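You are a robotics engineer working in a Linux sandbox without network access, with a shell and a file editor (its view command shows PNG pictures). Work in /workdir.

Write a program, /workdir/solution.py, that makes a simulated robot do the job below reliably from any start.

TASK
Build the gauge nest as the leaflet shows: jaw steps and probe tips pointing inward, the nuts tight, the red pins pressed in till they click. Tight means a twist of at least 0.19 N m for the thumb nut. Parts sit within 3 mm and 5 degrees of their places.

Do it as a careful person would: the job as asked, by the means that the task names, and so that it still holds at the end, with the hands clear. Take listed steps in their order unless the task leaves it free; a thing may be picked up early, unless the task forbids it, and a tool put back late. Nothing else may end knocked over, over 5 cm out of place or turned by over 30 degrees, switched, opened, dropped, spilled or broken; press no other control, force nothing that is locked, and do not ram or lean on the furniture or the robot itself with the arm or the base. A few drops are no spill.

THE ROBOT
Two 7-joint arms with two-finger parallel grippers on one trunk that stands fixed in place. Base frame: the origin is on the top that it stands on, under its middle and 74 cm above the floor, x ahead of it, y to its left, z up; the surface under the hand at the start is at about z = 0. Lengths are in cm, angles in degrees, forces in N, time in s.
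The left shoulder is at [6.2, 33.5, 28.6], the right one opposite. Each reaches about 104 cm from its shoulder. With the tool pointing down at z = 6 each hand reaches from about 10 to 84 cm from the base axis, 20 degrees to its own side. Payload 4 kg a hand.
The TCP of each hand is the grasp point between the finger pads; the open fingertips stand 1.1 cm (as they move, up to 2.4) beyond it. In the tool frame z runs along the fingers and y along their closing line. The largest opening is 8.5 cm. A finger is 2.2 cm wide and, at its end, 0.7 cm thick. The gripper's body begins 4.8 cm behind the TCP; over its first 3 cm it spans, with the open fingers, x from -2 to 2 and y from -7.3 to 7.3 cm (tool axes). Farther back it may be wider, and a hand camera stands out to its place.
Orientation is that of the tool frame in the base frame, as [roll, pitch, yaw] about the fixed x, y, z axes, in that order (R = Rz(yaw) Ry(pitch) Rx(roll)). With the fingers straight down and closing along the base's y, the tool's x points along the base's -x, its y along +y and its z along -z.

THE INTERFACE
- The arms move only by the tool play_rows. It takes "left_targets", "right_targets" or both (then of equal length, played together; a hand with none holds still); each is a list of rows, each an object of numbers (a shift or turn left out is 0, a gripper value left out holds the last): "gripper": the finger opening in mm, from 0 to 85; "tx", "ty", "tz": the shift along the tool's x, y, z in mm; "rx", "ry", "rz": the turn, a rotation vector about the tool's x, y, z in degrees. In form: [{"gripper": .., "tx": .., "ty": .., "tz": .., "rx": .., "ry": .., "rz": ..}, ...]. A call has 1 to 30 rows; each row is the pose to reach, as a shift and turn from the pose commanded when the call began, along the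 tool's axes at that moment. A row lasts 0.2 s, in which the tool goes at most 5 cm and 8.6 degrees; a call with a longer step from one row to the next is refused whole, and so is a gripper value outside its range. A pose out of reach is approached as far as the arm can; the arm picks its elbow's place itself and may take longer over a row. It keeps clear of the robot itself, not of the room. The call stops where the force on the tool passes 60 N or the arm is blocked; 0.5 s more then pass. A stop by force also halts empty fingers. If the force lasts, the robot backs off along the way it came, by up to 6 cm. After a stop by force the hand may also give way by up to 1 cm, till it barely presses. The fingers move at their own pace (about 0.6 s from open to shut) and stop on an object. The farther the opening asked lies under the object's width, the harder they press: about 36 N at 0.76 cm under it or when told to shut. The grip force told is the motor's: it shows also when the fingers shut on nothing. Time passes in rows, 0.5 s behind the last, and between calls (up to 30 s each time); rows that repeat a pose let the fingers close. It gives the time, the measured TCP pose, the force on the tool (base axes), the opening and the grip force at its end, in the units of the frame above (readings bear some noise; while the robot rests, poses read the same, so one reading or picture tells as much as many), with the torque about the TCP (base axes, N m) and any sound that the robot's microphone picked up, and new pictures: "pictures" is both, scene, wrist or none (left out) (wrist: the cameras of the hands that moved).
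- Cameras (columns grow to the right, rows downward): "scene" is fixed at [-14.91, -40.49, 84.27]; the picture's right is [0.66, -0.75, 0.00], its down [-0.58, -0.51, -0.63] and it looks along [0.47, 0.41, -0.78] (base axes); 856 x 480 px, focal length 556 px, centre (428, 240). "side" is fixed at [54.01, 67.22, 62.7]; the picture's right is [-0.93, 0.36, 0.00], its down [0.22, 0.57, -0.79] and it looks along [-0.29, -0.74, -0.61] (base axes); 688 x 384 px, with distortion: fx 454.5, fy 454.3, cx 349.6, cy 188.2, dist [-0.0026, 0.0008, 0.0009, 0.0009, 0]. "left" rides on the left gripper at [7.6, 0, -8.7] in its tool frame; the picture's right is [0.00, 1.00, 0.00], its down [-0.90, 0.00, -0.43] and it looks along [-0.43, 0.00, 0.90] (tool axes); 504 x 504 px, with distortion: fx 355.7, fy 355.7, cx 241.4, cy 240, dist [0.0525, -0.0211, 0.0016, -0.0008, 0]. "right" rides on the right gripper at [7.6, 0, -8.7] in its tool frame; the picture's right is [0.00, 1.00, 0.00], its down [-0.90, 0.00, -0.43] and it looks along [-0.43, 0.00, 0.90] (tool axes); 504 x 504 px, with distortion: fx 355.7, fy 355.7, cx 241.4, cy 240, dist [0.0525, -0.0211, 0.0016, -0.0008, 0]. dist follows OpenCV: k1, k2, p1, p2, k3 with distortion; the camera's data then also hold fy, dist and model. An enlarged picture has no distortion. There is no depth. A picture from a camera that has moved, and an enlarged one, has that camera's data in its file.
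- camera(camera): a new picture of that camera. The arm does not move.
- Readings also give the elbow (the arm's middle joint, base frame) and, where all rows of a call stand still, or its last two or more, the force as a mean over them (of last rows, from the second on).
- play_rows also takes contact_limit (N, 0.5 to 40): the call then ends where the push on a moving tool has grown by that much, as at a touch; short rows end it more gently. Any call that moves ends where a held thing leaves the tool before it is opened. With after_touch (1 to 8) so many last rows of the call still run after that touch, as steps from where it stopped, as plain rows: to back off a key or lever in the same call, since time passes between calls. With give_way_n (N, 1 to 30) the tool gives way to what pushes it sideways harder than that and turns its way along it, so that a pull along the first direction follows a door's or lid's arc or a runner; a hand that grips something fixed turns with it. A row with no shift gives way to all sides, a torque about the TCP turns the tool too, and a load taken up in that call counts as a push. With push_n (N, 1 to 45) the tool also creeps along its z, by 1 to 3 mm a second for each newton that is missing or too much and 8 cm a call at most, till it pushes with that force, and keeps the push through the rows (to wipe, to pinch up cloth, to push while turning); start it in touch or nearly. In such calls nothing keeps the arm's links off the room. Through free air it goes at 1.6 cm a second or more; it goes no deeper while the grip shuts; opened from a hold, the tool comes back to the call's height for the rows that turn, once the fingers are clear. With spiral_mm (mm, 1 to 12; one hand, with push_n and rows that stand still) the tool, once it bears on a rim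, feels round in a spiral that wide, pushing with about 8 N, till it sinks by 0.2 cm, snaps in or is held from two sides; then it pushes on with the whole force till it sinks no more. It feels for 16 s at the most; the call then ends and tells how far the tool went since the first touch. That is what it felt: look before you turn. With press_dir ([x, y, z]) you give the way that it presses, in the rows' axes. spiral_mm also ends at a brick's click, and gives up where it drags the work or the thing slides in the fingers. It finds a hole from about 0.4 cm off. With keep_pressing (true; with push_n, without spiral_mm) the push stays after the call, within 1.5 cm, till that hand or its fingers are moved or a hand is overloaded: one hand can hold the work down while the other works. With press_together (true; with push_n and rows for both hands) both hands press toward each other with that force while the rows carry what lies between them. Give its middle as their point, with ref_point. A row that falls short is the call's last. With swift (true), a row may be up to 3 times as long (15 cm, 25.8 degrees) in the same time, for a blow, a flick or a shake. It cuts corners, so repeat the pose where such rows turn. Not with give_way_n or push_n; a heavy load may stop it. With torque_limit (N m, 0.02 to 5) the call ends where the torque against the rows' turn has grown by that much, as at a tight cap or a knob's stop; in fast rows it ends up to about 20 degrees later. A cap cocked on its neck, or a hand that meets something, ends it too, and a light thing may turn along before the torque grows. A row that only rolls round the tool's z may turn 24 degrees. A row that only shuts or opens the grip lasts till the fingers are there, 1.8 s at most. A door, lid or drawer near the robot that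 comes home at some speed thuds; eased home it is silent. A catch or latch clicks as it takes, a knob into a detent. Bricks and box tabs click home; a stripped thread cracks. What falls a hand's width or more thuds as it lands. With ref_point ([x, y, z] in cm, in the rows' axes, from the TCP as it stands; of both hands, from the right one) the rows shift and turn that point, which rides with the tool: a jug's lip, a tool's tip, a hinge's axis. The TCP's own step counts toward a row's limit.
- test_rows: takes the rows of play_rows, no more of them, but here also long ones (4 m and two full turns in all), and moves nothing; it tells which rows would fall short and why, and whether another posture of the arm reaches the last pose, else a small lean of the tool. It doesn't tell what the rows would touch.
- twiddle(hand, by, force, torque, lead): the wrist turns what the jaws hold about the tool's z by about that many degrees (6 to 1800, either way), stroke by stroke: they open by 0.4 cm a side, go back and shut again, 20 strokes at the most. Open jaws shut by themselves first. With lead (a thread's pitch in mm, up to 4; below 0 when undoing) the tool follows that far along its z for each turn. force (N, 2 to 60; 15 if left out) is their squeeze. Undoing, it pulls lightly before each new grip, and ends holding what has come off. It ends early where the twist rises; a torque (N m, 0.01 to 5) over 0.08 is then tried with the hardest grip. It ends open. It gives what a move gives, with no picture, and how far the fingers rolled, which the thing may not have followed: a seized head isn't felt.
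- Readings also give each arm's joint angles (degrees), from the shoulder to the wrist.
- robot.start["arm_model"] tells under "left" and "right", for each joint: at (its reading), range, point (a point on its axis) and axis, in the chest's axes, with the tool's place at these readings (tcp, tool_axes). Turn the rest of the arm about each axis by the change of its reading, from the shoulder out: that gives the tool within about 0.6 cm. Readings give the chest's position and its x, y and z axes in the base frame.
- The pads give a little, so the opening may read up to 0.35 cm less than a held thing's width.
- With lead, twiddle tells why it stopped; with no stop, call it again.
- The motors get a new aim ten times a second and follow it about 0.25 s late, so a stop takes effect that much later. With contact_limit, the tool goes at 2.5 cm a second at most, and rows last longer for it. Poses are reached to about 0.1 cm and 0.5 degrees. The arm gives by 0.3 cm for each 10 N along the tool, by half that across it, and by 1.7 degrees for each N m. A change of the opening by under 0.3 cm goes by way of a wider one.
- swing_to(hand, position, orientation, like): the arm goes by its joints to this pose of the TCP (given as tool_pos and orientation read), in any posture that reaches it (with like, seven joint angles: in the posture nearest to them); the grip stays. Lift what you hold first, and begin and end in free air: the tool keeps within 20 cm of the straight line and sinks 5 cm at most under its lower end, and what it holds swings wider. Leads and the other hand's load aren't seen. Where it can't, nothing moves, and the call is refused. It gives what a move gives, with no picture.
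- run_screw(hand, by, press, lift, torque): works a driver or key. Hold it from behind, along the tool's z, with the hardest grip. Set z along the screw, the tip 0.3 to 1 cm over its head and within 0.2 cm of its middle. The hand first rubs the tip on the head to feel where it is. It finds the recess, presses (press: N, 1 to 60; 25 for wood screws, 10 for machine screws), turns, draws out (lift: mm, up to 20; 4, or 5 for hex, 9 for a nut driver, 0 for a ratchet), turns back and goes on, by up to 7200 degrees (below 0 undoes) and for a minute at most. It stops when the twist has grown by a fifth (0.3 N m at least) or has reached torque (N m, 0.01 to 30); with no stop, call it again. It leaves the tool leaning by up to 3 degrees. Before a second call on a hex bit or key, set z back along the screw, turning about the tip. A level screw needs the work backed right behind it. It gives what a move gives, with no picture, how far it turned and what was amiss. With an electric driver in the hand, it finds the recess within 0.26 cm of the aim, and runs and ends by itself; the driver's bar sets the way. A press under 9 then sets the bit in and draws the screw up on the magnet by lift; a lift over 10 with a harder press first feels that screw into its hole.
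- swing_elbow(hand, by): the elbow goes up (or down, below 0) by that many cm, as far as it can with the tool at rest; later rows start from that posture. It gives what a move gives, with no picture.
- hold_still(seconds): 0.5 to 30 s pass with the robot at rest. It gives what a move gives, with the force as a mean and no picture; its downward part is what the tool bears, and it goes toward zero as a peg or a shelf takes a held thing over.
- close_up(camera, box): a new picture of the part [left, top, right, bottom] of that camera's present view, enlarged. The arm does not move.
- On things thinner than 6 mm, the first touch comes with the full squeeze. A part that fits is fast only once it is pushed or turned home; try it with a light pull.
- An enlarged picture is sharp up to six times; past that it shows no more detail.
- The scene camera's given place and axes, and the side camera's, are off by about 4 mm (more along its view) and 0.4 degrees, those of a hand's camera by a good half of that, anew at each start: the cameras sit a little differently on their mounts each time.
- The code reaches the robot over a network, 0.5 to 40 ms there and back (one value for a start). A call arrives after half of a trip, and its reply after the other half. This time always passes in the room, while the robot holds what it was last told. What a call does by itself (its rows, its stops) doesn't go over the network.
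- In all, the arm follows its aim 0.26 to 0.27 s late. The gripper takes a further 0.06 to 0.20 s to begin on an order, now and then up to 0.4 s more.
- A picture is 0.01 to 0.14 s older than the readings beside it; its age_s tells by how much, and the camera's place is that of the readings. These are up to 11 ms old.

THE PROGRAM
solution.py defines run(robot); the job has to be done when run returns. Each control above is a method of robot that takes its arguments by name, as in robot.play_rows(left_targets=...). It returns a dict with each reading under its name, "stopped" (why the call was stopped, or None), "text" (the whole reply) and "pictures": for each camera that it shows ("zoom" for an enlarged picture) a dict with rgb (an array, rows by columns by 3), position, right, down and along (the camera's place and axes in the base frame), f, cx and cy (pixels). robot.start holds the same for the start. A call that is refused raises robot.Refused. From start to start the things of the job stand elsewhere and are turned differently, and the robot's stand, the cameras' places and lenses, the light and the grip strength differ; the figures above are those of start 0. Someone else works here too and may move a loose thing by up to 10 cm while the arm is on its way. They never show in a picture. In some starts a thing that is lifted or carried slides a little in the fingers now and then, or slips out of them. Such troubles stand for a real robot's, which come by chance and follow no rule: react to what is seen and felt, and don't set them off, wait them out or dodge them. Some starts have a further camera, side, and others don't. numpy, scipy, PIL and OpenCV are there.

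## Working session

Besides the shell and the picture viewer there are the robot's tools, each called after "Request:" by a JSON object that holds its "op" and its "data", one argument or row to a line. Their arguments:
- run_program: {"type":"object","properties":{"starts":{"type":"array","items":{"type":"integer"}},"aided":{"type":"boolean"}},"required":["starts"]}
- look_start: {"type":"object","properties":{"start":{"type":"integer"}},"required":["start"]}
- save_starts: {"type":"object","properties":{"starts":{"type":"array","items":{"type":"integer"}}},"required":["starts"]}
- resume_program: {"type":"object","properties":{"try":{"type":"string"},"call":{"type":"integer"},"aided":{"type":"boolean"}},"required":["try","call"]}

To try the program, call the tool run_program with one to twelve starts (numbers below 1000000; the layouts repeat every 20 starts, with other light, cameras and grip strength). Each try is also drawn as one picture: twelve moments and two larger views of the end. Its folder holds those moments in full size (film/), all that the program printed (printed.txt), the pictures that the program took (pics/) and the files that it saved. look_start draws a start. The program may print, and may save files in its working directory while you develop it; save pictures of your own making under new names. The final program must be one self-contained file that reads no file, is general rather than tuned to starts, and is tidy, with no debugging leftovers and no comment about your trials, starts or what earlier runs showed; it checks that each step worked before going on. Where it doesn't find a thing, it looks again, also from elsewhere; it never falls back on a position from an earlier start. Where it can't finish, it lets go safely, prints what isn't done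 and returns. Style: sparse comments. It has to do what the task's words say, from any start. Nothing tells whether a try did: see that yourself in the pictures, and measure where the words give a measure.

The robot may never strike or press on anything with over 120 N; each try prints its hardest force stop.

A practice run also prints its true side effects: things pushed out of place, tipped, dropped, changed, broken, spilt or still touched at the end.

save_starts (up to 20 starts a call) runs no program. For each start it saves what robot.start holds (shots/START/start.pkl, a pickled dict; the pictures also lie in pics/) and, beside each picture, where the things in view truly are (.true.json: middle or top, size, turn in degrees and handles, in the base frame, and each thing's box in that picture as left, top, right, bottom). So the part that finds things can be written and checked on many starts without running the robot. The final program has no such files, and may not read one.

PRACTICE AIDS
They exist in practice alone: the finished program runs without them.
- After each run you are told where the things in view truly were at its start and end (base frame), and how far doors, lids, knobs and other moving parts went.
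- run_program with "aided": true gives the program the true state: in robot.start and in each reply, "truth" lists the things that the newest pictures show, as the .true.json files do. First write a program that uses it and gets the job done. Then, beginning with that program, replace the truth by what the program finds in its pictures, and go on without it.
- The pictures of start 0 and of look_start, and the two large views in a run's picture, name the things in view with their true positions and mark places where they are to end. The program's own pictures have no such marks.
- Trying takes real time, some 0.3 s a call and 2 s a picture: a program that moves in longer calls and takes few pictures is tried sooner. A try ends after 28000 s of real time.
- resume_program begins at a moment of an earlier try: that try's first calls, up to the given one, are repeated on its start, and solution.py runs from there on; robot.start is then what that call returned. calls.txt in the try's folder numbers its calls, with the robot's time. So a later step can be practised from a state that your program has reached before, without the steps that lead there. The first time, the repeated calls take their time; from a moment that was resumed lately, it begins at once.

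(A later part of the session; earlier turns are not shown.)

```bash
cd /workdir; cat src/e_scene.py
```

```text
# ---------------------------------------------------------------- what lies where

# The directions in each thing that can point up when it rests, the usual one first.
RESTS = dict(cone=[Z, -Z, X], jaw=[Z, Y, -Y, -Z, X], nut=[Z, -Z, X], probe=[unit([1, 0, -0.055])],
             pin=[Z, unit([1, 0, -0.29]), unit([1, 0, 0.65]), -Z], stand=[Z], rest=[Z])
ROUND = ('cone', 'nut', 'probe', 'pin')
GOOD = 0.4


def resting(kind, R, xy, floor):
    """The pose with orientation R whose middle is over xy and whose lowest point is on the floor."""
    corners = np.vstack(SHAPES[kind].hulls) @ R.T
    middle = (corners.min(0) + corners.max(0)) / 2
    return pose([xy[0] - middle[0], xy[1] - middle[1], floor - corners[:, 2].min()], R)


def rest_of(kind, T):
    """Index of the nearest resting attitude, and the rotation that brings T into it."""
    up = T[2, :3]
    spin = rot(Z, heading(up)) if kind in ROUND else np.eye(3)
    i = int(np.argmax([up @ spin @ u for u in RESTS[kind]]))
    return i, align(T[:3, :3] @ spin @ RESTS[kind][i], Z)


def nearest(kind, T, like):
    """The pose that puts a part where T does and is turned most like the other pose."""
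    return pose(T[:3, 3], align(like[:3, 2], T[:3, 2]) @ like[:3, :3]) if kind in ROUND else T


def merit(thing, view):
    """The length of edge that a thing explains, with a bonus for its usual attitude."""
    return view.judge(thing, thing.T)[2] * (0.8 if rest_of(thing.kind, thing.T)[0] else 1)


class Scene:
    """The things on the table, kept up to date from the views."""

    def __init__(self):
        self.things, self.last_seen = [], {}
        self.plate = self.leaflet = self.table = None

    def of_kind(self, kind):
        return [t for t in self.things if t.kind == kind]

    def loose(self, kind=None):
        return [t for t in self.things if t.seat is None and t.kind in ([kind] if kind else PARTS)]

    def open_seats(self):
        taken = [t.seat for t in self.things]
        return [seat for seat in SEATS if seat not in taken]

    def floors(self, P, margin):
        r = norm((P - self.plate.T[:3, 3])[:2]) - PLATE_RADIUS
        return [z for z, ok in ((0, r > -margin), (PLATE_TOP, r < margin)) if ok]

    def lay_out(self, views):
        """Finds the table's outline, the plate and the leaflet in a map of where the mat shows."""
        cell, corner = 0.5, np.array([-15.0, -80.0, 0.5])
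        P = np.stack(np.meshgrid(np.arange(210), np.arange(320), [0]), -1)[:, :, 0] * cell + corner
        mat, seen = np.zeros(P.shape[:2], np.float32), np.zeros(P.shape[:2], bool)
        for view in views:
            view.render([])
            shown = ~view.hidden(P, None, 6)
            mat, seen = np.maximum(mat, view.read(view.like[MAT], view.project(P)) * shown), seen | shown
        regions, n = ndimage.label(ndimage.binary_opening(mat > 0.5, iterations=2))
        large = np.isin(regions, 1 + np.flatnonzero(np.bincount(regions.ravel())[1:] > 800))
        if not large.any():
            return False
        self.table = cv2.convexHull(P[large][:, :2].astype(np.float32))[:, 0]
        solid = ((1 - 2 * mat) * seen * self.on_table(P, 0)).astype(np.float32)
        x, y = np.meshgrid(*[np.arange(-50, 51) * cell] * 2)

        def place(weights, yaws):
            found = []
            for yaw in yaws:
                c, s, _ = polar(1, yaw)
                match = cv2.filter2D(solid, -1, weights(c * x + s * y, c * y - s * x).astype(np.float32),
                                     borderType=cv2.BORDER_CONSTANT)
                found.append((match.max(), yaw, P.reshape(-1, 3)[match.argmax()] * [1, 1, 0]))
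            _, yaw, at = max(found, key=lambda f: f[0])
            return pose(at, rot(Z, yaw))

        def marks(T):
            shape = SHAPES['plate']
            W = apply(T, shape.centres)
            return sum((view.read(view.like.transpose(1, 2, 0), view.project(W))[range(len(W)), shape.tints]
                        * ~view.hidden(W, None)).sum() for view in views)

        T = place(lambda a, b: 4.0 * (np.hypot(a, b) < PLATE_RADIUS) - 3.0 * (np.hypot(a, b) < PLATE_RADIUS + 2), [0])
        self.plate = Thing('plate', max((T @ turn(Z, yaw) for yaw in range(0, 360, 2)), key=marks))
        T = place(lambda a, b: 2.0 * (abs(a) < 21) * (abs(b - 3) < 3) - 1.0 * (abs(a) < 24) * (abs(b - 1.5) < 4.5),
                  range(-130, -49, 2))
        self.leaflet = Thing('leaflet', T)
        self.things = [self.plate, self.leaflet]
        for thing in self.things:
            thing.T = fit(thing, thing.T, views, (1, 1, 0.01, 0.01, 0.01, 3), (1.0, 0.7, 0.5, 0.3))
        return max(view.judge(self.plate, self.plate.T)[1] for view in views) > 0.25

    def place_leaflet(self, views):
        for view in views:
            view.render(self.things)
        poses = [fit(self.leaflet, self.leaflet.T @ pose([x, 0, 0]), views, (2, 2, 0.01, 0.01, 0.01, 3), (1.2, 0.7, 0.4))
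                 for x in range(-6, 7, 2)]
        self.leaflet.T = max(poses, key=lambda T: sum(view.judge(self.leaflet, T)[2] for view in views))

    def height_in_seat(self, part, nest, views):
        """How far above its seat a part shows in the views; None if it is not there or sits askew."""
        goal, found = nest @ seat_pose(part.seat), []
        for lift in (0, 0.4, 0.8) if part.kind in ('nut', 'pin') else (0,):
            sigma = (0.05, 0.05, 0.3, 1, 1, 1) if part.kind != 'probe' else (0.2, 0.2, 0.1, 2, 2, 2)
            T = fit(part, shifted(goal, lift * Z), views, sigma, (0.3, 0.2, 0.12, 0.08))
            verdicts = np.array([view.judge(part, T) for view in views])
            found.append((verdicts[:, 2].sum(), verdicts[:, 1].max(), T))
        _, part.score, T = max(found, key=lambda f: f[0])
        off, goal = apply(T, part.centre) - apply(goal, part.centre), nearest(part.kind, goal, T)
        if part.score > GOOD and norm(off[:2]) < 0.25 and norm(rotvec(T[:3, :3] @ goal[:3, :3].T)) < 4.5:
            return off[2]
        return None

    def on_table(self, P, margin):
        along = np.roll(self.table, -1, 0) - self.table
        inward = unit(np.c_[-along[:, 1], along[:, 0]])
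        return (P[..., :2] @ inward.T - np.sum(inward * self.table, 1)).min(-1) > margin

    def refine(self, thing, T, views, spans=(0.6, 0.35, 0.2, 0.1)):
        """The best pose near T, set exactly on the table or the plate where the views agree with that."""
        loose = (1, 1, 1, 10, 10, 10) if thing.kind == 'probe' else (1, 1, 0.25, 3, 3, 10)
        T = fit(thing, T, views, loose, spans)
        found = [(sum(v.judge(thing, T)[2] for v in views), T)]
        level = rest_of(thing.kind, T)[1]
        middle = apply(T, thing.centre)
        for floor in self.floors(middle, 1.5) if norm(rotvec(level)) < 10 else ():
            flat = resting(thing.kind, level @ T[:3, :3], middle, floor)
            if abs(flat[2, 3] - T[2, 3]) < 0.7:
                flat = fit(thing, flat, views, (1, 1, 0.005, 0.05, 0.05, 10), spans[1:])
                found.append((1.15 * sum(v.judge(thing, flat)[2] for v in views), flat))
        return max(found, key=lambda f: f[0])[1]

    def follow(self, thing, view):
        """Refits a known thing with a new view. False if it is not there, None if out of sight."""
        if view.judge(thing, thing.T)[0] < 0.6:
            return None
        for earlier in (thing.views[-2:], [])[not thing.views:]:
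            views = earlier + [view]
            T = self.refine(thing, fit(thing, thing.T, [view], (0.5, 0.5, 0.3, 3, 3, 6), (0.8, 0.4)), views)
            scores = [v.judge(thing, T)[1] for v in views]
            if min(scores) > GOOD:
                thing.T, thing.views, thing.score = T, views, scores[-1]
                return True
        return False

    def guesses(self, view, kind, seed, gain):
        """Resting poses near the picture point seed, ranked by the unexplained colour that they cover."""
        thing, found = Thing(kind, np.eye(4)), []
        spot = view.at_height(seed, 1.5)
        cell = view.pixels(max(0.2, thing.shape.reach / 25), spot)
        half = int(view.pixels(2 * thing.shape.reach, spot) / cell) + 2
        window = (np.stack(np.meshgrid(*[np.arange(-half, half + 1)] * 2), -1) * cell + seed).astype(np.float32)
        layers = {t: cv2.remap(gain[t], window / 2, None, cv2.INTER_LINEAR) for t in set(thing.shape.tints)}
        if kind == 'probe':
            layers[RED], layers[CAP] = 15 * cv2.dilate(layers[RED], np.ones((4, 4))).clip(0), 3 * layers[CAP]
        for i, up in enumerate(RESTS[kind]):
            still = kind in ROUND and abs(up[2]) > 0.99
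            step = 360 if still else 5 if thing.shape.reach > 4 else 15
            for yaw in range(0, 180 if kind in ('stand', 'rest') else 360, step):
                T = resting(kind, rot(Z, yaw) @ align(up, Z), spot, self.floors(spot, 0.01)[-1])
                grid, _, tint = view.patch(thing, T, cell)
                if max(tint.shape) > 2 * half:
                    continue
                match = sum(cv2.matchTemplate(layer, (tint == t).astype(np.float32), cv2.TM_CCORR)
                            for t, layer in layers.items())
                shift = window[np.unravel_index(match.argmax(), match.shape)] - grid[0, 0]
                middle = apply(T, thing.centre)
                found.append((match.max(), i, yaw, T, view.project(middle) + shift, middle))
        found.sort(key=lambda f: -f[0])
        kept = []
        for match, i, yaw, T, uv, middle in found:
            if match > 0.7 * found[0][0] and not any(j == i and abs(wrap(yaw - y)) < 40 for j, y, _ in kept):
                lifts = [z - self.floors(spot, 0.01)[-1] for z in self.floors(view.at_height(uv, middle[2]), 1.0)]
                kept.append((i, yaw, [shifted(T, view.at_height(uv, middle[2] + z) - middle) for z in lifts]))
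        return [T for i in range(len(RESTS[kind])) for _, _, poses in [k for k in kept if k[0] == i][:3]
                for T in poses]

    def identify(self, view, kinds, seed, gain):
        found = []
        for kind in kinds:
            for T in self.guesses(view, kind, seed, gain):
                thing = Thing(kind, T)
                loose = (1, 1, 0.7, 8, 8, 10) if kind == 'probe' else (1, 1, 0.1, 1, 1, 10)
                thing.T = fit(thing, T, [view], loose, (0.6, 0.4, 0.25, 0.15))
                shown, thing.score, _ = view.judge(thing, thing.T)
                if shown > 0.6 and thing.score > GOOD:
                    found.append(thing)
        return max(found, key=lambda t: merit(t, view), default=None)

    def forget(self, thing):
        self.things.remove(thing)
        self.last_seen[thing.kind] = thing.middle

    def residue(self, view):
        """How much better each tint suits each pixel than what is known to be there, at half size."""
        tint = np.where((view.owner < 0) & ~self.on_table(view.at_height(view.grid(), 0.5), 0.5), ANY, view.tint)
        like = view.like[:, ::2, ::2]
        explained = np.max([like[t] * ndimage.binary_dilation(tint == t) for t in range(ANY)], 0)
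        return (like - explained) * ~ndimage.binary_dilation(tint == ANY, iterations=2)

    def examine(self, thing, view):
        """Refits a thing with a close view, trying all its attitudes afresh. False if it is not there."""
        view.render([t for t in self.things if t is not thing])
        seen = self.follow(thing, view)
        fresh = self.identify(view, [thing.kind], view.project(thing.middle), self.residue(view))
        if fresh and norm(fresh.middle - thing.middle) < 2.5:
            fresh.views = [v for v in thing.views if v is not view]
            if self.follow(fresh, view) and (not seen or merit(fresh, view) > 1.1 * merit(thing, view)):
                thing.T, thing.views, thing.score, seen = fresh.T, fresh.views, fresh.score, True
        if seen is False:
            self.forget(thing)
        return bool(seen)

    def update(self, view, wanted=None):
        """Checks the known loose things against a view, and explains what else shows in it."""
        view.render(self.things)
        gone = [t for t in self.things if t.kind in COUNT and t.seat is None and self.follow(t, view) is False]
        for thing in gone:
            self.forget(thing)
        view.render(self.things)
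        tried = []
        for _ in range(25):
            gain, seeds = self.residue(view), []
            blobs, n = ndimage.label(ndimage.binary_opening(gain[ANY] > 0.6, np.ones((2, 2))))
            for k in range(n):
                uv = np.argwhere(blobs == k + 1)[:, ::-1] * 2.0
                seed = uv[np.linalg.norm(uv - uv.mean(0), axis=1).argmin()]
                area = view.read(view.like.transpose(1, 2, 0), uv).sum(0) * 4 / view.pixels(1, view.at_height(seed, 1)) ** 2
                kinds = [kind for kind, likely in (
                    ('cone', area[BLUE] > 4), ('nut', area[GOLD] > 0.8), ('pin', area[RED] > 0.8),
                    ('probe', area[CAP] > 0.3 and area[GOLD] < 0.8 or area[METAL] > 3), ('jaw', 3 < area[METAL] < 40),
                    ('stand', area[DARK] > 20), ('rest', area[DARK] > 60)) if likely]
                if kinds and sum(norm(seed - s) < 6 for s in tried) < 2:
                    seeds.append((area[ANY], seed, kinds))
            if not seeds:
                break
            _, seed, kinds = max(seeds, key=lambda s: s[0])
            thing = self.identify(view, kinds, seed, gain)
            tried += [seed] if thing and self.add(thing, view) else [seed, seed]

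    def add(self, thing, view):
        """Takes in a newly seen thing; one too many of its kind means that an older entry is stale."""
        rivals = [t for t in self.of_kind(thing.kind) if t.seat is None]
        twins = [t for t in rivals if norm(t.middle - thing.middle) < 1.5]
        if not twins and len(self.of_kind(thing.kind)) >= COUNT[thing.kind]:
            twins = sorted(rivals, key=lambda t: (view in t.views, norm(t.middle - thing.middle)))[:1]
            if not twins or (view in twins[0].views and twins[0].score > thing.score):
                return False
        thing.views = [view]
        self.things = [t for t in self.things if t not in twins] + [thing]
        view.draw(thing)
        return True
```

```bash
cd /workdir; cat src/f_plan.py
```

```text
# ---------------------------------------------------------------- grasps and places

Grip = collections.namedtuple('Grip', 'point axis width depths cost')
Grasp = collections.namedtuple('Grasp', 'arm tool hover width opening')

# Where the pads go, the line on which they close (None: across a round part), and how far the tips pass the point.
GRIPS = dict(
    cone=[Grip((0, 0, 4.6), None, 2.6, (0.8, 0.4, 0.1), 0), Grip((0, 0, 1.5), None, 5.4, (0.9, 0.4), 2)],
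    jaw=[Grip((x, 0, z), Y, 1.98, (0.45, 0.8, 0.15), along + up)
         for x, along in ((-0.5, 0), (0.3, 0.6), (-1.3, 0.6)) for z, up in ((1.3, 0), (0.9, 1), (0.5, 1.5))]
    + [Grip((0, y, z), X, 4.76, (0.6, 0.25), 2) for y in (0, -0.4, 0.4) for z in (0.7, 0.3)]
    + [Grip((-0.5, y, 0.9), Z, 1.8, (0.5,), 2) for y in (-0.4, 0.4)],
    nut=[Grip((0, 0, 1.2), None, 2.42, (0.6, 0.3, 0.9, 0.05), 0)]
    + [Grip((0, 0, z), None, 2.42, (0.45, 0.25), 2.5) for z in (0.8, 1.55)],
    probe=[Grip((0, 0, z), None, 1.2, (0.45, 0.3, 0.15), cost)
           for z, cost in ((0.9, 0), (0.3, 0.5), (1.6, 0.6), (2.4, 1.5), (-2.6, 2), (-3.4, 3))]
    + [Grip((0, 0, -1.1), None, 1.67, (0.45, 0.3, 0.15), 1.5)],
    pin=[Grip((0, 0, 2.4), None, 1.49, (0.5, 0.25, 0.05), 0), Grip((0, 0, 1.52), None, 2.2, (0.55, 0.25), 2)])
# How many regrasps part each resting attitude from the usual one.
REGRASPS = dict(cone=[0, 2, 1], jaw=[0, 1, 1, 2, 1], nut=[0, 2, 1], probe=[0], pin=[0, 1.2, 1, 2])


def lean(T):
    return angle_between(T[:3, 2], -Z)


def apart(A, B):
    """Distance and angle between two poses."""
    return norm(A[:3, 3] - B[:3, 3]), norm(rotvec(A[:3, :3].T @ B[:3, :3]))


def close(A, B, distance, angle):
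    return bool(np.all(np.less(apart(A, B), (distance, angle))))


def spins(kind, hold, T):
    """The poses that put a part where T does, with a round part turned so that the fingers close level."""
    if kind not in ROUND:
        return [T]
    if abs(T[2, 2]) > 0.99:
        return [T @ turn(Z, a) for a in range(0, 360, 15)]
    a = heading(np.cross(Z, T[:3, 2]) @ T[:3, :3]) - heading(hold[1, :3])
    return [T @ turn(Z, a), T @ turn(Z, a + 180)]


def strain(q):
    """Cost of a posture close to a joint limit or to a stretched wrist."""
    return float(ramp(abs(q[5]), 22, 4) * 2 + ramp(abs(q[6]), 120, 160) + ramp(q[3], 130, 141) + ramp(q[3], 45, 22)
                 + ramp(abs(q[5]), 95, 110))


def travel(a, b):
    return float(np.abs(a - b).max()) / 200


def gaps(P, slack, things):
    """For each thing near the points, its pieces' distances from them."""
    out, slack = [], np.zeros(len(P)) + slack
    for thing in things:
        local = apply(inv(thing.T), P)
        near = np.linalg.norm(local, axis=1) - slack < thing.shape.reach + 1.5
        if near.any():
            out.append(thing.shape.gaps(local[near], slack[near], 1.5))
    return [np.array(g) for g in out if g]


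def least(found):
    return min((g.min() for g in found), default=1.5)


def cramp(found):
    return float(sum(1.2 * np.exp(-g.min() / 0.3) + 0.1 * np.exp(-g / 0.3).sum() for g in found))


class Planner:
    def __init__(self, scene, arms):
        self.scene, self.arms, self.tried = scene, arms, []
        self.mast = Thing('robot', np.eye(4), mast_shape())
        self.fixed = {arm: [self.mast, arm.column, other.column] + other.limbs(other.solve(other.home), 8.5)
                      for arm, other in (arms, arms[::-1])}

    def obstacles(self, arm, skip):
        return self.fixed[arm] + [t for t in self.scene.things if t is not skip]

    def room(self, arm, q, opening, skip=None, load=np.zeros((0, 3))):
        """The gaps around an arm and its load in a posture."""
        P, slack = arm.envelope(q, opening)
        P, slack = np.vstack([P, load]), np.r_[slack, np.zeros(len(load))]
        found = gaps(P, slack, self.obstacles(arm, skip)) + [(P[:, 2] - slack).min(keepdims=True) - 0.15]
        if self.scene.table is not None:
            low, high = self.scene.table.min(0) - [12, 3], self.scene.table.max(0) + [-2, 3]
            found.append((np.minimum(P[:, :2] - low, high - P[:, :2]).min(1) - slack).min(keepdims=True))
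        return found

    def crowding(self, arm, T, opening, skip=None, margin=-0.1):
        """Cost of what comes close to the arm at a tool pose; infinite inside the margin or out of reach."""
        q = arm.solve(T)
        if q is None:
            return math.inf
        found = self.room(arm, q, opening, skip)
        return math.inf if least(found) < margin else cramp(found) + 4 * (least(found) < 0.05)

    def clear_way(self, arm, a, b):
        def clearance(q):
            load = apply(arm.forward(q)[2] @ arm.hold, arm.held.shape.points[::3]) if arm.held else np.zeros((0, 3))
            return least(self.room(arm, q, arm.opening, arm.held, load))

        postures = np.linspace(a, b, 3 + int(np.abs(a - b).max() / 3))
        first, last = clearance(a) - 0.1, clearance(b) - 0.1
        return last > -0.1 and all(clearance(q) > min(0.8, first + 4 * travel(a, q), last + 4 * travel(q, b))
                                   for q in postures[1:-1])

    def exits(self, arm, T, q):
        """Clear ways from a pose to more open ones: up, then in toward the shoulder."""
        yield [], q
        inward = unit((arm.shoulder - T[:3, 3]) * [1, 1, 0])
        for up, back in ((3, 0), (7, 0), (12, 0), (20, 0), (7, 8), (14, 16), (22, 26)):
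            poses = [shifted(T, 3 * Z)] * (back > 0) + [shifted(T, up * Z + back * inward)]
            qs = [q] + [arm.solve(P) for P in poses]
            if all(b is not None for b in qs) and all(self.clear_way(arm, a, b) for a, b in zip(qs, qs[1:])):
                yield poses, qs[-1]

    def route(self, arm, T):
        """The poses through which an arm swings to T without a touch, or None."""
        q = arm.solve(T)
        if q is None:
            return None
        if self.clear_way(arm, arm.joints, q):
            return [T]
        starts, ends = list(self.exits(arm, arm.aim, arm.joints)), list(self.exits(arm, T, q))
        ways = [(travel(arm.joints, a) + travel(a, b) + travel(b, q) + 0.1 * len(out + back), a, b, out + back[::-1])
                for out, a in starts for back, b in ends]
        ways.sort(key=lambda w: w[0])
        return next((way + [T] for _, a, b, way in ways if self.clear_way(arm, a, b)), None)

    def vantage(self, arm, point, distance, rolls=range(-150, 151, 30), tilts=(12, 0, 24, -12, 36, -24)):
        """The handiest tool pose from which the camera looks at a point, or None."""
        found = []
        for roll in rolls:
            for k, tilt in enumerate(tilts):
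                T = arm.facing(point, roll, tilt)
                T = shifted(T, -T[:3, :3] @ (LENS + distance * SIGHT))
                q = arm.solve(T)
                if q is not None:
                    found.append((0.2 * k + strain(q) + travel(q, arm.joints) + self.shunned(T), T))
        found.sort(key=lambda f: f[0])
        return next((T for _, T in found if self.crowding(arm, T, 8.5, margin=1.4) < math.inf), None)

    def shunned(self, tool):
        return 2.0 * sum(norm(tool[:3, 3] - T[:3, 3]) < 2.5 and close(tool, T, 2.5, 20) for T in self.tried)

    def spots(self, arm, part):
        """A few free places on the table that both this arm and the right one reach well."""
        P = np.stack(np.meshgrid(np.arange(10, 60, 2.0), np.arange(-45, 50, 2.0), [0.0]), -1).reshape(-1, 3)
        P = P[self.scene.on_table(P, 10)]
        taken = np.vstack([apply(t.T, t.shape.points[::2])[:, :2] for t in self.scene.things if t is not part])
        room = np.minimum(cKDTree(taken).query(P[:, :2])[0] - (3 if part.kind == 'probe' else 1),
                          np.linalg.norm(P, axis=1) - 14)
        worth = np.minimum(room, 6) - 0.03 * np.linalg.norm(P - part.middle, axis=1)
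        worth -= 9 * (np.linalg.norm(P - self.scene.plate.T[:3, 3], axis=1) < PLATE_RADIUS + 4)
        worth -= 9 * (apply(inv(self.scene.leaflet.T), P)[:, 1] > -3)
        for a in (arm, self.arms[1]):
            worth -= 0.4 * np.maximum(abs(np.linalg.norm((P - a.shoulder)[:, :2], axis=1) - 47) - 13, 0)
        chosen = []
        for i in np.argsort(-worth):
            if len(chosen) < 3 and room[i] > 2.5 and all(norm(P[i] - p) > 8 for p, _ in chosen):
                chosen.append((P[i], 0.5 * (worth.max() - worth[i])))
        return chosen

    def goals(self, arm, part, seats):
        """Where a part may go, as (cost, pose, seat): its free seats, or else the table."""
        out = []
        for seat in seats:
            T = arm.nest @ seat_pose(seat)
            if least(gaps(apply(T, part.shape.points), 0, [t for t in self.scene.loose() if t is not part])) > 0.1:
                out.append((0.0, T, seat))
        regrasps = REGRASPS[part.kind][rest_of(part.kind, part.T)[0]]
        for spot, cost in self.spots(arm, part):
            for up, steps in zip(RESTS[part.kind], REGRASPS[part.kind]):
                for yaw in range(0, 360, 360 if part.kind in ROUND and abs(up[2]) > 0.99 else 30):
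                    if steps <= regrasps:
                        T = resting(part.kind, rot(Z, yaw) @ align(up, Z), spot, 0)
                        out.append(((6 + 3 * part.moves) * bool(seats) + 12 * steps + cost, T, None))
        return out

    def placement(self, arm, part, hold, width, goals, start=None, bound=math.inf):
        """The cheapest (cost, part pose, seat) among the goals for a part held so."""
        found, best = [], (bound, None, None)
        hand = hand_shape(round(width + 0.5, 1)).points
        for cost, goal, seat in goals:
            for T in spins(part.kind, hold, goal) if cost < bound else ():
                tool = T @ inv(hold)
                drop = 0 if seat else max(0, 0.3 - apply(tool, hand)[:, 2].min())
                q = arm.solve(shifted(tool, drop * Z)) if tool[2, 2] < -0.45 and drop <= 0.7 else None
                if q is not None and not (drop and part.kind == 'pin'):
                    extra = (lean(tool) / (25 if seat else 45)) ** 2 + 4 * drop + strain(q) + self.shunned(tool)
                    found.append((cost + extra + (0 if start is None else travel(q, start)), shifted(T, drop * Z), seat))
        for cost, T, seat in sorted(found, key=lambda f: f[0]):
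            if cost >= best[0]:
                break
            tool = T @ inv(hold)
            cost += self.crowding(arm, tool, width + 0.5, part, -0.03)
            if cost < best[0] and self.crowding(arm, shifted(tool, 6 * Z), width + 0.5, part, 0.5) < math.inf:
                best = cost, T, seat
        return best

    @staticmethod
    def approaches(part):
        """All ways to set the pads on a part, as (cost, tool pose, width)."""
        R = part.T[:3, :3]
        for grip in GRIPS[part.kind]:
            if grip.axis is None:
                level = heading(np.cross(Z, R[:, 2]) @ R)
                lines = [R @ polar(1, level + a) for a in range(0, 360, 15)]
            else:
                lines = [R @ grip.axis, -R @ grip.axis]
            point = apply(part.T, grip.point)
            for y in (y for y in lines if abs(y[2]) < 0.72):
                for tilt in (0, 12, -12, 24, -24, 35, -35, 45, -45, 56, -56):
                    z = rot(y, tilt) @ unit(y * y[2] - Z)
                    x = np.cross(y, z)
                    for k, depth in enumerate(grip.depths):
                        for off in (0, -0.5, 0.5)[:1 if part.kind == 'probe' else 3]:
                            cost = grip.cost + 0.25 * k + 1.5 * (depth < 0.2) + 2 * abs(off) + 3 * abs(y[2])
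                            p = point + off * x - z * (fingertip(grip.width) - depth)
                            yield cost + (tilt / 35) ** 2, pose(p, np.c_[x, y, z]), grip.width

    def hover(self, arm, tool, opening, part):
        """A pose from which the camera sees the part and the hand has a clear run down to it, or None."""
        low = shifted(tool, 2.3 * Z)
        for up, back in ((6, 6), (8, 2), (3, 8), (7, 0)):
            T = shifted(tool, up * Z - back * tool[:3, 2])
            if self.crowding(arm, T, 8.5, margin=0.6) < math.inf and all(
                    self.crowding(arm, P, opening, part, 0.0) < math.inf for P in (low, (low + T) / 2)):
                return T
        return None

    def grasp(self, part, seats, arms):
        """The best way to take a part, judged together with putting it where it has to go."""
        goals = {arm: self.goals(arm, part, seats) for arm in arms}
        onward, best = {}, (55.0, None)
        for base, tool, width in sorted(self.approaches(part), key=lambda a: a[0]):
            if base + min(onward.values(), default=0) >= best[0]:
                break
            hand = apply(tool, hand_shape(round(width + 0.16, 2)).points)
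            if hand[:, 2].min() < 0.12 or least(gaps(hand, 0, [part])) < 0.05:
                continue
            hold = inv(tool) @ part.T
            for arm in arms:
                q, key = arm.solve(tool), (arm, *np.rint(8 * hold[:3, 2 if part.kind in ROUND else 0:]).ravel())
                if q is None:
                    continue
                cost = base + strain(q) + travel(q, arm.joints) + self.shunned(tool)
                if cost + onward.get(key, 0) >= best[0] or self.crowding(arm, tool, width + 0.16, part) == math.inf:
                    continue
                near, opening = min((self.crowding(arm, tool, width + extra, part) + dear, width + extra)
                                    for extra, dear in ((1.5, 0), (0.9, 0.4), (0.5, 1.2)))
                if cost + near < best[0] and key not in onward:
                    onward[key] = self.placement(arm, part, hold, width, goals[arm], bound=best[0])[0]
                cost += near + onward.get(key, math.inf)
                hover = self.hover(arm, tool, opening, part) if cost < best[0] else None
                if hover is not None:
                    best = cost, Grasp(arm, tool, hover, width, opening)
        return best[1]

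    def shove(self, part):
        """A push with shut fingers that takes a part into the open, as (arm, first tool pose, shift), or None."""
        P, middle, found = apply(part.T, part.shape.points), part.middle, []
        others = [self.mast] + [a.column for a in self.arms] + [t for t in self.scene.things if t is not part]
        upper, now = P[P[:, 2] > middle[2]], min(least(gaps(P, 0, others)), 0)
        for angle, length in itertools.product(range(0, 360, 15), (5, 3)):
            way = polar(1, angle)
            side = np.cross(Z, way)
            if not self.scene.on_table(middle + length * way, 6) or any(
                    least(gaps(P + s * way + 0.1 * Z, 0, others)) < now - 0.1 for s in np.arange(0.5, length, 0.5)):
                continue
            worth = cramp([g - 1 for g in gaps(upper + length * way, 0, others)]) / 10 - 0.1 * length
            for off, flip, tilt, depth in itertools.product((0, 0.5, -0.5), (1, -1), (0, 25, -25), (0.45, 0.15)):
                R = rot(side, tilt) @ np.c_[flip * way, -flip * side, -Z]
                behind = -((P - middle) @ way)[abs((P - middle) @ side - off) < 1.5].min()
                tip = middle + off * side - (behind + 1.5 + 0.5 * (tilt < 0)) * way + (0.45 * (tilt != 0) - depth) * Z
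                found.append((worth + abs(off) + abs(tilt) / 25 - depth, pose(tip - fingertip(0) * R[:, 2], R),
                              (length + 0.4) * way))
        best = 20.0, None
        for cost, tool, shift in sorted(found, key=lambda f: f[0]):
            for arm in self.arms:
                total = cost + 2 * self.shunned(tool)
                for step in (0, shift, shift / 2, 6 * Z, shift + 6 * Z):
                    total += self.crowding(arm, shifted(tool, step), 0, part, 0.0) / 3 if total < best[0] else 0
                if total < best[0]:
                    best = total, (arm, tool, shift)
        return best[1]
```

```bash
cd /workdir; cat src/g_job.py
```

```text
# ---------------------------------------------------------------- the job

# Height above its seat at which a part first meets the plate's fittings, and up to which it counts as put on.
ENTRY = dict(cone=2.0, jaw=3.1, nut=1.3, probe=1.15, pin=1.35)
SETTLED = dict(cone=0.25, jaw=0.25, nut=1.07, probe=0.17, pin=0.95)
NUT_TORQUE, THREAD_LEAD, PIN_FORCE = 0.28, 1.0, 22
# Tool position, roll and tilt of the first look round.
SURVEY = dict(left=[((36, 42, 30), 0, 10), ((34, 12, 30), -60, 10), ((22, 4, 28), 0, 5)],
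              right=[((40, -16, 32), 0, 15), ((24, -8, 28), 0, -8), ((34, -34, 30), 20, 0)])


class Cell:
    def __init__(self, robot):
        self.link = Link(robot)
        self.arms = self.left, self.right = Arm(self.link, 'left'), Arm(self.link, 'right')
        self.scene = Scene()
        self.planner = Planner(self.scene, self.arms)

    # ------------------------------------------------------------ moving and looking

    def go(self, arm, T):
        """Takes an arm through free air to a pose, with the other arm out of the way."""
        other = self.arms[arm is self.left]
        if T is not arm.home and not other.parked:
            self.go(other, other.home)
        way = self.planner.route(arm, T)
        if way is None:
            self.planner.tried.append(T)
            raise Trouble(f'no free way for the {arm.name} arm')
        for P in way:
            arm.swing(P)

    def look(self, arm, point=None, radius=0.0):
        """The whole view of a hand's camera, or an enlarged part of it around a point."""
        box = [0, 0, 504, 504]
        if point is not None:
            q = apply(inv(arm.tool), point) - LENS
            depth = max(q @ SIGHT, 5)
            half = np.clip(355.7 * radius / depth, 50, 252)
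            uv = [241.4, 240] + 355.7 * np.array([q[1], q @ np.cross(SIGHT, Y)]) / depth
            u, v = np.clip(uv, half, 504 - half)
            box = [float(b) for b in (u - half, v - half, u + half, v + half)]
        picture = self.link.call('close_up', camera=arm.name, box=box)['pictures']['zoom']
        view = View(picture, arm, [self.planner.mast] + self.left.body() + self.right.body())
        view.render(self.scene.things)
        return view

    def look_at(self, arm, part):
        return self.look(arm, part.middle, part.size + 1.3)

    def visit(self, point, distance):
        """Points a camera at a place, from a side not used there before. Returns its arm."""
        for arm in sorted(self.arms, key=lambda a: 15 * a.parked + abs(norm((point - a.shoulder)[:2]) - 40)):
            T = self.planner.vantage(arm, point, distance)
            if T is not None:
                self.go(arm, T)
                self.planner.tried.append(T)
                if arm.opening < 8:
                    arm.fingers(8.5)
                return arm
        raise Trouble('a place cannot be looked at')

    def survey(self):
        views = []
        for arm in self.arms[::-1]:
            arm.line(shifted(arm.aim, [min(0, 42 - arm.aim[0, 3]), 0, max(0, 31 - arm.aim[2, 3])]))
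        with contextlib.suppress(Trouble):
            self.go(self.right, self.right.home)
        if not self.right.parked:
            self.go(self.left, self.left.home)
        for arm in self.arms:
            for p, roll, tilt in SURVEY[arm.name]:
                self.go(arm, arm.facing(np.array(p, float), roll, tilt))
                views.append(self.look(arm))
        if not self.scene.lay_out(views):
            raise Trouble('the base plate is not in sight')
        for arm in self.arms[::-1]:
            views += self.calibrate(arm, [v for v in views if v.arm is arm])
        self.scene.place_leaflet(views)
        for view in views:
            self.scene.update(view)

    def calibrate(self, arm, earlier):
        """Fits the plate's pose and the camera's true mount to views of the plate from all sides."""
        plate, views = self.scene.plate, []
        for roll, distance in ((-125, 21), (-45, 27), (35, 21), (125, 25)):
            T = self.planner.vantage(arm, plate.T[:3, 3], distance, (roll, roll - 20, roll + 20))
            if T is not None:
                with contextlib.suppress(Trouble):
                    self.go(arm, T)
                    views.append(self.look(arm))
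        for spans in ((0.8, 0.6, 0.4, 0.3), (0.2, 0.15, 0.1, 0.1)):
            for view in earlier + views:
                view.render(self.scene.things)
            plate.T = fit(plate, plate.T, earlier + views, (1, 1, 0.005, 0.02, 0.02, 3), spans, arm=arm)
        if len(views) < 2 or np.median([v.judge(plate, plate.T)[1] for v in views]) < GOOD:
            raise Trouble(f'the {arm.name} camera does not make out the plate')
        arm.nest = plate.T
        return views

    def search(self, kind):
        """Goes over the table, nearest to the last sighting first, until a loose part of the kind shows."""
        plate = self.scene.plate.T[:3, 3]
        start = self.scene.last_seen.get(kind, plate) * [1, 1, 0]
        grid = [np.array([x, y, 0.0]) for x in (8, 24, 40, 56) for y in range(-54, 60, 18)] + [plate, plate]
        grid = sorted((p for p in grid if self.scene.on_table(p, 2)), key=lambda p: norm(p - start))
        for point in [start, start] + grid:
            with contextlib.suppress(Trouble):
                self.scene.update(self.look(self.visit(point, 26)), kind)
            if self.scene.loose(kind):
                return
        raise Trouble(f'no loose {kind} is to be seen')

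    # ------------------------------------------------------------ taking a part

    def approach(self, part, seats, grasp):
        """Brings a hand over the part and measures it there. None if that changed the plan."""
        for _ in range(3):
            arm, tool = grasp.arm, grasp.tool
            try:
                self.go(arm, grasp.hover)
            except Trouble:
                self.planner.tried.append(tool)
                raise
            if arm.opening < 5:
                arm.fingers(6)
            self.scene.update(self.look(arm))
            if part not in self.scene.things or not self.scene.examine(part, self.look_at(arm, part)):
                return None
            grasp = self.planner.grasp(part, seats, [arm])
            if grasp is None or close(grasp.tool, tool, 2.5, 35):
                return grasp
        return None

    def pick(self, part, grasp):
        """Takes up a part. False if it has moved away meanwhile."""
        arm, tool, before = grasp.arm, grasp.tool, part.T
        arm.fingers(grasp.opening)
        there = arm.line(shifted(tool, 2.3 * Z))
        if there and (self.scene.follow(part, self.look_at(arm, part)) is False
                      or norm(part.middle - apply(before, part.centre)) > 0.8):
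            arm.rise(6)
            return False
        tool = nearest(part.kind, part.T, before) @ inv(before) @ tool
        if there:
            arm.line(tool, 0.5, contact_limit=6)
        hold = inv(tool) @ part.T
        hold[[0, 2], 3] = (inv(arm.tool) @ part.T)[[0, 2], 3]
        if norm(arm.tool[:3, 3] - tool[:3, 3]) < 0.3:
            arm.fingers(0)
            if -0.4 < arm.opening - grasp.width < 0.25:
                self.scene.things.remove(part)
                arm.held, arm.hold, arm.width = part, hold, grasp.width
                if arm.line(shifted(arm.aim, 1.5 * Z), 0.5, contact_limit=14):
                    return arm.rise(5.5)
                arm.held = None
                self.scene.things.append(part)
            arm.fingers(grasp.opening)
        self.planner.tried.append(tool)
        arm.rise(7)
        raise Trouble(f'the {part.kind} could not be taken')

    def measure_hold(self, arm):
        """Sees how the part sits between the pads. False if it cannot be made out."""
        part, tool = arm.held, arm.tool
        expected = tool @ arm.hold
        view = self.look(arm, apply(expected, part.centre), part.size + 1.3)
        axes, spans = tool[:3, :3], (0.3, 0.2, 0.12, 0.08, 0.05)
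        T = fit(part, expected, [view], (0.2, 0.02, 0.05, 0.4, 2, 0.4), spans, axes)
        _, score, length = view.judge(part, T)
        if score < 0.55 or norm(T[:3, 3] - expected[:3, 3]) > 0.2:
            pads = tool @ pose([0, 0, fingertip(arm.width) - 0.5])
            for x, z, a in itertools.product((-0.6, 0, 0.6), (-0.4, 0, 0.4), (-14, 0, 14)):
                start = pads @ pose([x, 0, z]) @ turn(Y, a) @ inv(pads) @ expected
                slid = fit(part, start, [view], (0.5, 0.02, 0.4, 0.4, 10, 0.4), (0.5,) + spans, axes, expected)
                verdict = view.judge(part, slid)
                if verdict[2] > max(length, 0) * 1.03:
                    T, (_, score, length) = slid, verdict
        if score > GOOD:
            arm.hold = inv(tool) @ T
        part.score = score
        return score > GOOD

    def free(self, part, seats):
        """Makes room round a part that cannot be taken: moves a neighbour away or pushes the part into the open."""
        arm = self.visit(part.middle, 22)
        self.scene.update(self.look(arm))
        if part not in self.scene.things or not self.scene.examine(part, self.look_at(arm, part)):
            return
        if part.setbacks < 2 and self.planner.grasp(part, seats, self.arms):
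            return
        P = apply(part.T, part.shape.points)
        for other in self.scene.loose():
            if other is not part and other.setbacks < 2 and least(gaps(P, 1.5, [other])) < 1.0:
                grasp = self.planner.grasp(other, [], self.arms)
                if grasp:
                    other.setbacks += 1
                    return self.move(other, [], grasp)
        push = self.planner.shove(part)
        if push is None:
            raise Trouble(f'no way to take the {part.kind}')
        arm, tool, shift = push
        self.planner.tried.append(tool)
        self.go(arm, shifted(tool, 6 * Z))
        arm.fingers(0)
        if arm.line(tool, 0.5, contact_limit=5):
            arm.line(shifted(tool, shift), 0.4, contact_limit=6)
            part.T, part.views = shifted(part.T, (arm.tool[:3, 3] - tool[:3, 3]) * [1, 1, 0]), []
            arm.line(shifted(arm.aim, -0.3 * unit(shift)))
        arm.rise(7)
        self.scene.update(self.look(self.visit(part.middle, 24)))

    # ------------------------------------------------------------ putting a part down

    def deliver(self, arm, seats):
        """Puts the held part into a seat, or down on the table if that cannot be done from this grip."""
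        part, misses = arm.held, 0
        for attempt in range(8):
            goals = self.planner.goals(arm, part, seats if attempt < 5 else [])
            _, goal, seat = self.planner.placement(arm, part, arm.hold, arm.width, goals, arm.joints)
            if goal is None:
                break
            planned = goal @ inv(arm.hold)
            try:
                self.go(arm, shifted(planned, (ENTRY[part.kind] + 1.2 if seat else 3.0) * Z))
            except Trouble:
                if arm.opening < arm.width - 0.6:
                    raise
                self.planner.tried.append(planned)
                continue
            seen = self.measure_hold(arm)
            goal = nearest(part.kind, goal, arm.tool @ arm.hold)
            tool = goal @ inv(arm.hold)
            if seat and not seen:
                self.planner.tried.append(planned)
            elif close(tool, planned, 1.5, 12) and self.planner.crowding(arm, tool, arm.width, part, -0.15) < math.inf:
                if self.insert(arm, tool, seat, misses > 0) if seat else self.set_down(arm, tool):
                    return self.release(arm, goal, seat)
                misses += 1
        raise Trouble(f'no place for the {part.kind}')

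    def set_down(self, arm, tool):
        self.planner.tried.append(tool)
        arm.held.moves += 1
        arm.line(shifted(tool, 0.5 * Z), 0.5, contact_limit=4)
        if norm(arm.tool[:3, 3] - tool[:3, 3]) > 0.8:
            arm.rise(4)
            return False
        arm.line(shifted(tool, -0.12 * Z), 0.06, contact_limit=2)
        return True

    def insert(self, arm, tool, seat, feel):
        """Lowers the held part into its seat, if asked feeling round for it. True if it went in."""
        entry, settled = ENTRY[seat.kind], SETTLED[seat.kind]

        def height():
            return arm.tool[2, 3] - tool[2, 3]

        def lower(to, step, force):
            return arm.line(shifted(arm.aim, (tool[2, 3] + to - arm.aim[2, 3]) * Z), step, contact_limit=force)

        above = shifted(tool, (entry + 0.25) * Z)
        arm.line(above)
        for _ in range(2):
            miss = (above[:3, 3] - arm.tool[:3, 3]) * [1, 1, 0]
            if norm(miss) > 0.06:
                arm.line(shifted(arm.aim, 0.7 * miss))
        if lower(entry - 0.35, 0.1, 4):
            lower(settled - 0.5, 0.16, 6)
        if height() > settled and feel:
            arm.push(8, 2, spiral_mm=3)
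            if settled < height() < entry - 0.3:
                lower(settled - 0.5, 0.16, 6)
        if height() < settled:
            return True
        arm.line(shifted(arm.aim, (entry + 1.0 - height()) * Z), 0.6)
        return False

    def release(self, arm, goal, seat):
        part, self.link.clicked = arm.held, False
        if seat and part.kind == 'pin':
            arm.push(PIN_FORCE)
        arm.held = None
        part.T, part.views, part.seat, part.setbacks = goal, [], seat, 0
        part.fast = self.link.clicked if part.kind == 'pin' else part.kind != 'nut'
        self.scene.things.append(part)
        arm.fingers(arm.width + 0.6)
        arm.rise(2, 0.7)
        arm.rise(6)
        if seat:
            self.confirm(arm, part)

    def move(self, part, seats, grasp):
        grasp = self.approach(part, seats, grasp)
        if grasp and self.pick(part, grasp):
            self.deliver(grasp.arm, seats)

    # ------------------------------------------------------------ making parts fast

    def over(self, part, height, opening, sweep=0):
        """Brings an upright hand over a seated part, clear for a roll of sweep degrees either way.

        Returns the arm and the pose at which its fingertips are at the height above the part's seat.
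        """
        found = []
        for arm, roll in itertools.product(self.arms, range(-150, 151, 15)):
            T = arm.facing(apply(arm.nest @ seat_pose(part.seat), (height + fingertip(opening)) * Z), roll, 0)
            poses = [T @ turn(Z, r) for r in range(-sweep, sweep + 1, 20)] + [shifted(T, 4 * Z)]
            cost = np.mean([self.planner.crowding(arm, P, opening, part) for P in poses])
            if cost < math.inf:
                cost += np.mean([strain(arm.solve(P)) for P in poses]) + travel(arm.solve(T), arm.joints)
                found.append((cost + self.planner.shunned(T), arm, T))
        if not found:
            raise Trouble(f'no room over the {part.kind}')
        _, arm, T = min(found, key=lambda f: f[0])
        self.planner.tried.append(T)
        self.go(arm, shifted(T, 4 * Z))
        arm.fingers(opening)
        return arm, T

    def tighten(self, nut):
        """Runs a nut down its stud until the twist reaches the set torque."""
        arm, T = self.over(nut, 1.2, 3.6, 80)
        if arm.line(T, 0.5, contact_limit=8):
            for _ in range(5):
                reply = arm.moved(self.link.call('twiddle', hand=arm.name, by=1800, force=15, torque=NUT_TORQUE,
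                                                 lead=THREAD_LEAD), None)
                nut.fast = 'rose to the torque' in reply['text']
                if nut.fast:
                    break
        return arm

    def press(self, pin):
        """Presses a pin with the shut fingertips until it clicks or is seen to be down."""
        arm, T = self.over(pin, 3.0, 0)
        self.link.clicked = False
        arm.line(T, 0.3, contact_limit=5)
        arm.push(PIN_FORCE + 8)
        pin.fast = self.link.clicked or arm.tool[2, 3] < T[2, 3] + 0.08
        return arm

    def fasten(self, part):
        part.setbacks += 1
        if part.setbacks > 3:
            raise Defeat(f'the {part.kind} does not come fast')
        arm = self.tighten(part) if part.kind == 'nut' else self.press(part)
        arm.rise(2, 0.7)
        arm.rise(6)
        self.confirm(arm, part)

    def confirm(self, arm, part):
        """Checks by eye, if need be from a second side, that a part sits in its seat."""
        views = []
        for _ in range(2):
            arm = self.visit(part.middle, 20) if views else arm
            views.append(self.look_at(arm, part))
            height = self.scene.height_in_seat(part, arm.nest, views)
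            if height is not None and height < (0.25 if part.fast else SETTLED[part.kind] + 0.2):
                return
        if height is not None and part.kind in ('nut', 'pin'):
            part.fast = False
        else:
            part.seat, part.fast = None, False
            self.scene.examine(part, views[-1])
        raise Trouble(f'the {part.kind} is not down in its seat')

    def verify(self):
        """Looks over the finished nest, and closer at any part that does not show well."""
        arm = self.visit(self.scene.plate.middle, 24)
        view = self.look(arm, self.scene.plate.middle, PLATE_RADIUS + 1)
        for part in [t for t in self.scene.things if t.seat]:
            height = self.scene.height_in_seat(part, arm.nest, [view])
            if height is None or height > 0.25:
                self.confirm(self.visit(part.middle, 20), part)

    # ------------------------------------------------------------ the order of work

    def undone(self):
        done = [t.seat for t in self.scene.things if t.fast]
        return [seat for seat in SEATS if seat not in done]

    def in_the_way(self, part):
        seats = [Thing(s.kind, self.scene.plate.T @ seat_pose(s)) for s in self.scene.open_seats()]
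        return least(gaps(apply(part.T, part.shape.points), 1.0, seats)) < 1.0

    def step(self):
        """Fastens a part, or moves one out of the way of the work or into its seat."""
        unfastened = [t for t in self.scene.things if t.seat and not t.fast]
        if unfastened:
            return self.fasten(unfastened[0])
        kind = self.undone()[0].kind
        if not self.scene.loose(kind):
            self.search(kind)
        blocking = [t for t in self.scene.loose() if self.in_the_way(t)]
        busy = min(self.arms, key=lambda a: a.parked)
        part = min(blocking + self.scene.loose(kind), key=lambda t: 30 * t.setbacks - 100 * (t in blocking)
                   - 50 * (t.kind != kind) + norm(t.middle - busy.shoulder) / 3)
        seats = [seat for seat in self.undone() if seat.kind == kind == part.kind]
        grasp = None if part.setbacks % 4 == 3 else self.planner.grasp(part, seats, self.arms)
        try:
            self.move(part, seats, grasp) if grasp else self.free(part, seats)
        finally:
            part.setbacks += part.seat is None and not part.moves or not grasp

    def let_go(self):
        """Sets down whatever the hands hold and lifts them clear."""
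        for arm in self.arms:
            if arm.held:
                self.scene.last_seen[arm.held.kind], arm.held = arm.tool[:3, 3], None
                if arm.opening > 0.5:
                    arm.line(shifted(arm.aim, -min(arm.aim[2, 3], 15) * Z), 0.5, contact_limit=4)
                arm.fingers(arm.width + 0.8)
            if arm.aim[2, 3] < 11:
                arm.rise(11 - arm.aim[2, 3])

    def build(self):
        self.survey()
        for _ in range(70):
            try:
                self.let_go()
                if not self.undone():
                    return self.verify()
                self.step()
            except Trouble as trouble:
                print(f'Trying again: {trouble}')
        raise Defeat('too many steps went wrong')

    def withdraw(self):
        self.let_go()
        for arm in sorted(self.arms, key=lambda a: a.parked):
            if not arm.parked:
                self.go(arm, arm.home)


def run(robot):
    cell = Cell(robot)
    try:
        cell.build()
    except (Trouble, Defeat) as reason:
        print(f'Stopped: {reason}')
    with contextlib.suppress(Trouble):
        cell.withdraw()
    undone = ', '.join(f'{seat.kind} {seat.index + 1}' for seat in cell.undone())
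    print(f'Not done: {undone}' if undone else 'The gauge nest is built.')
```

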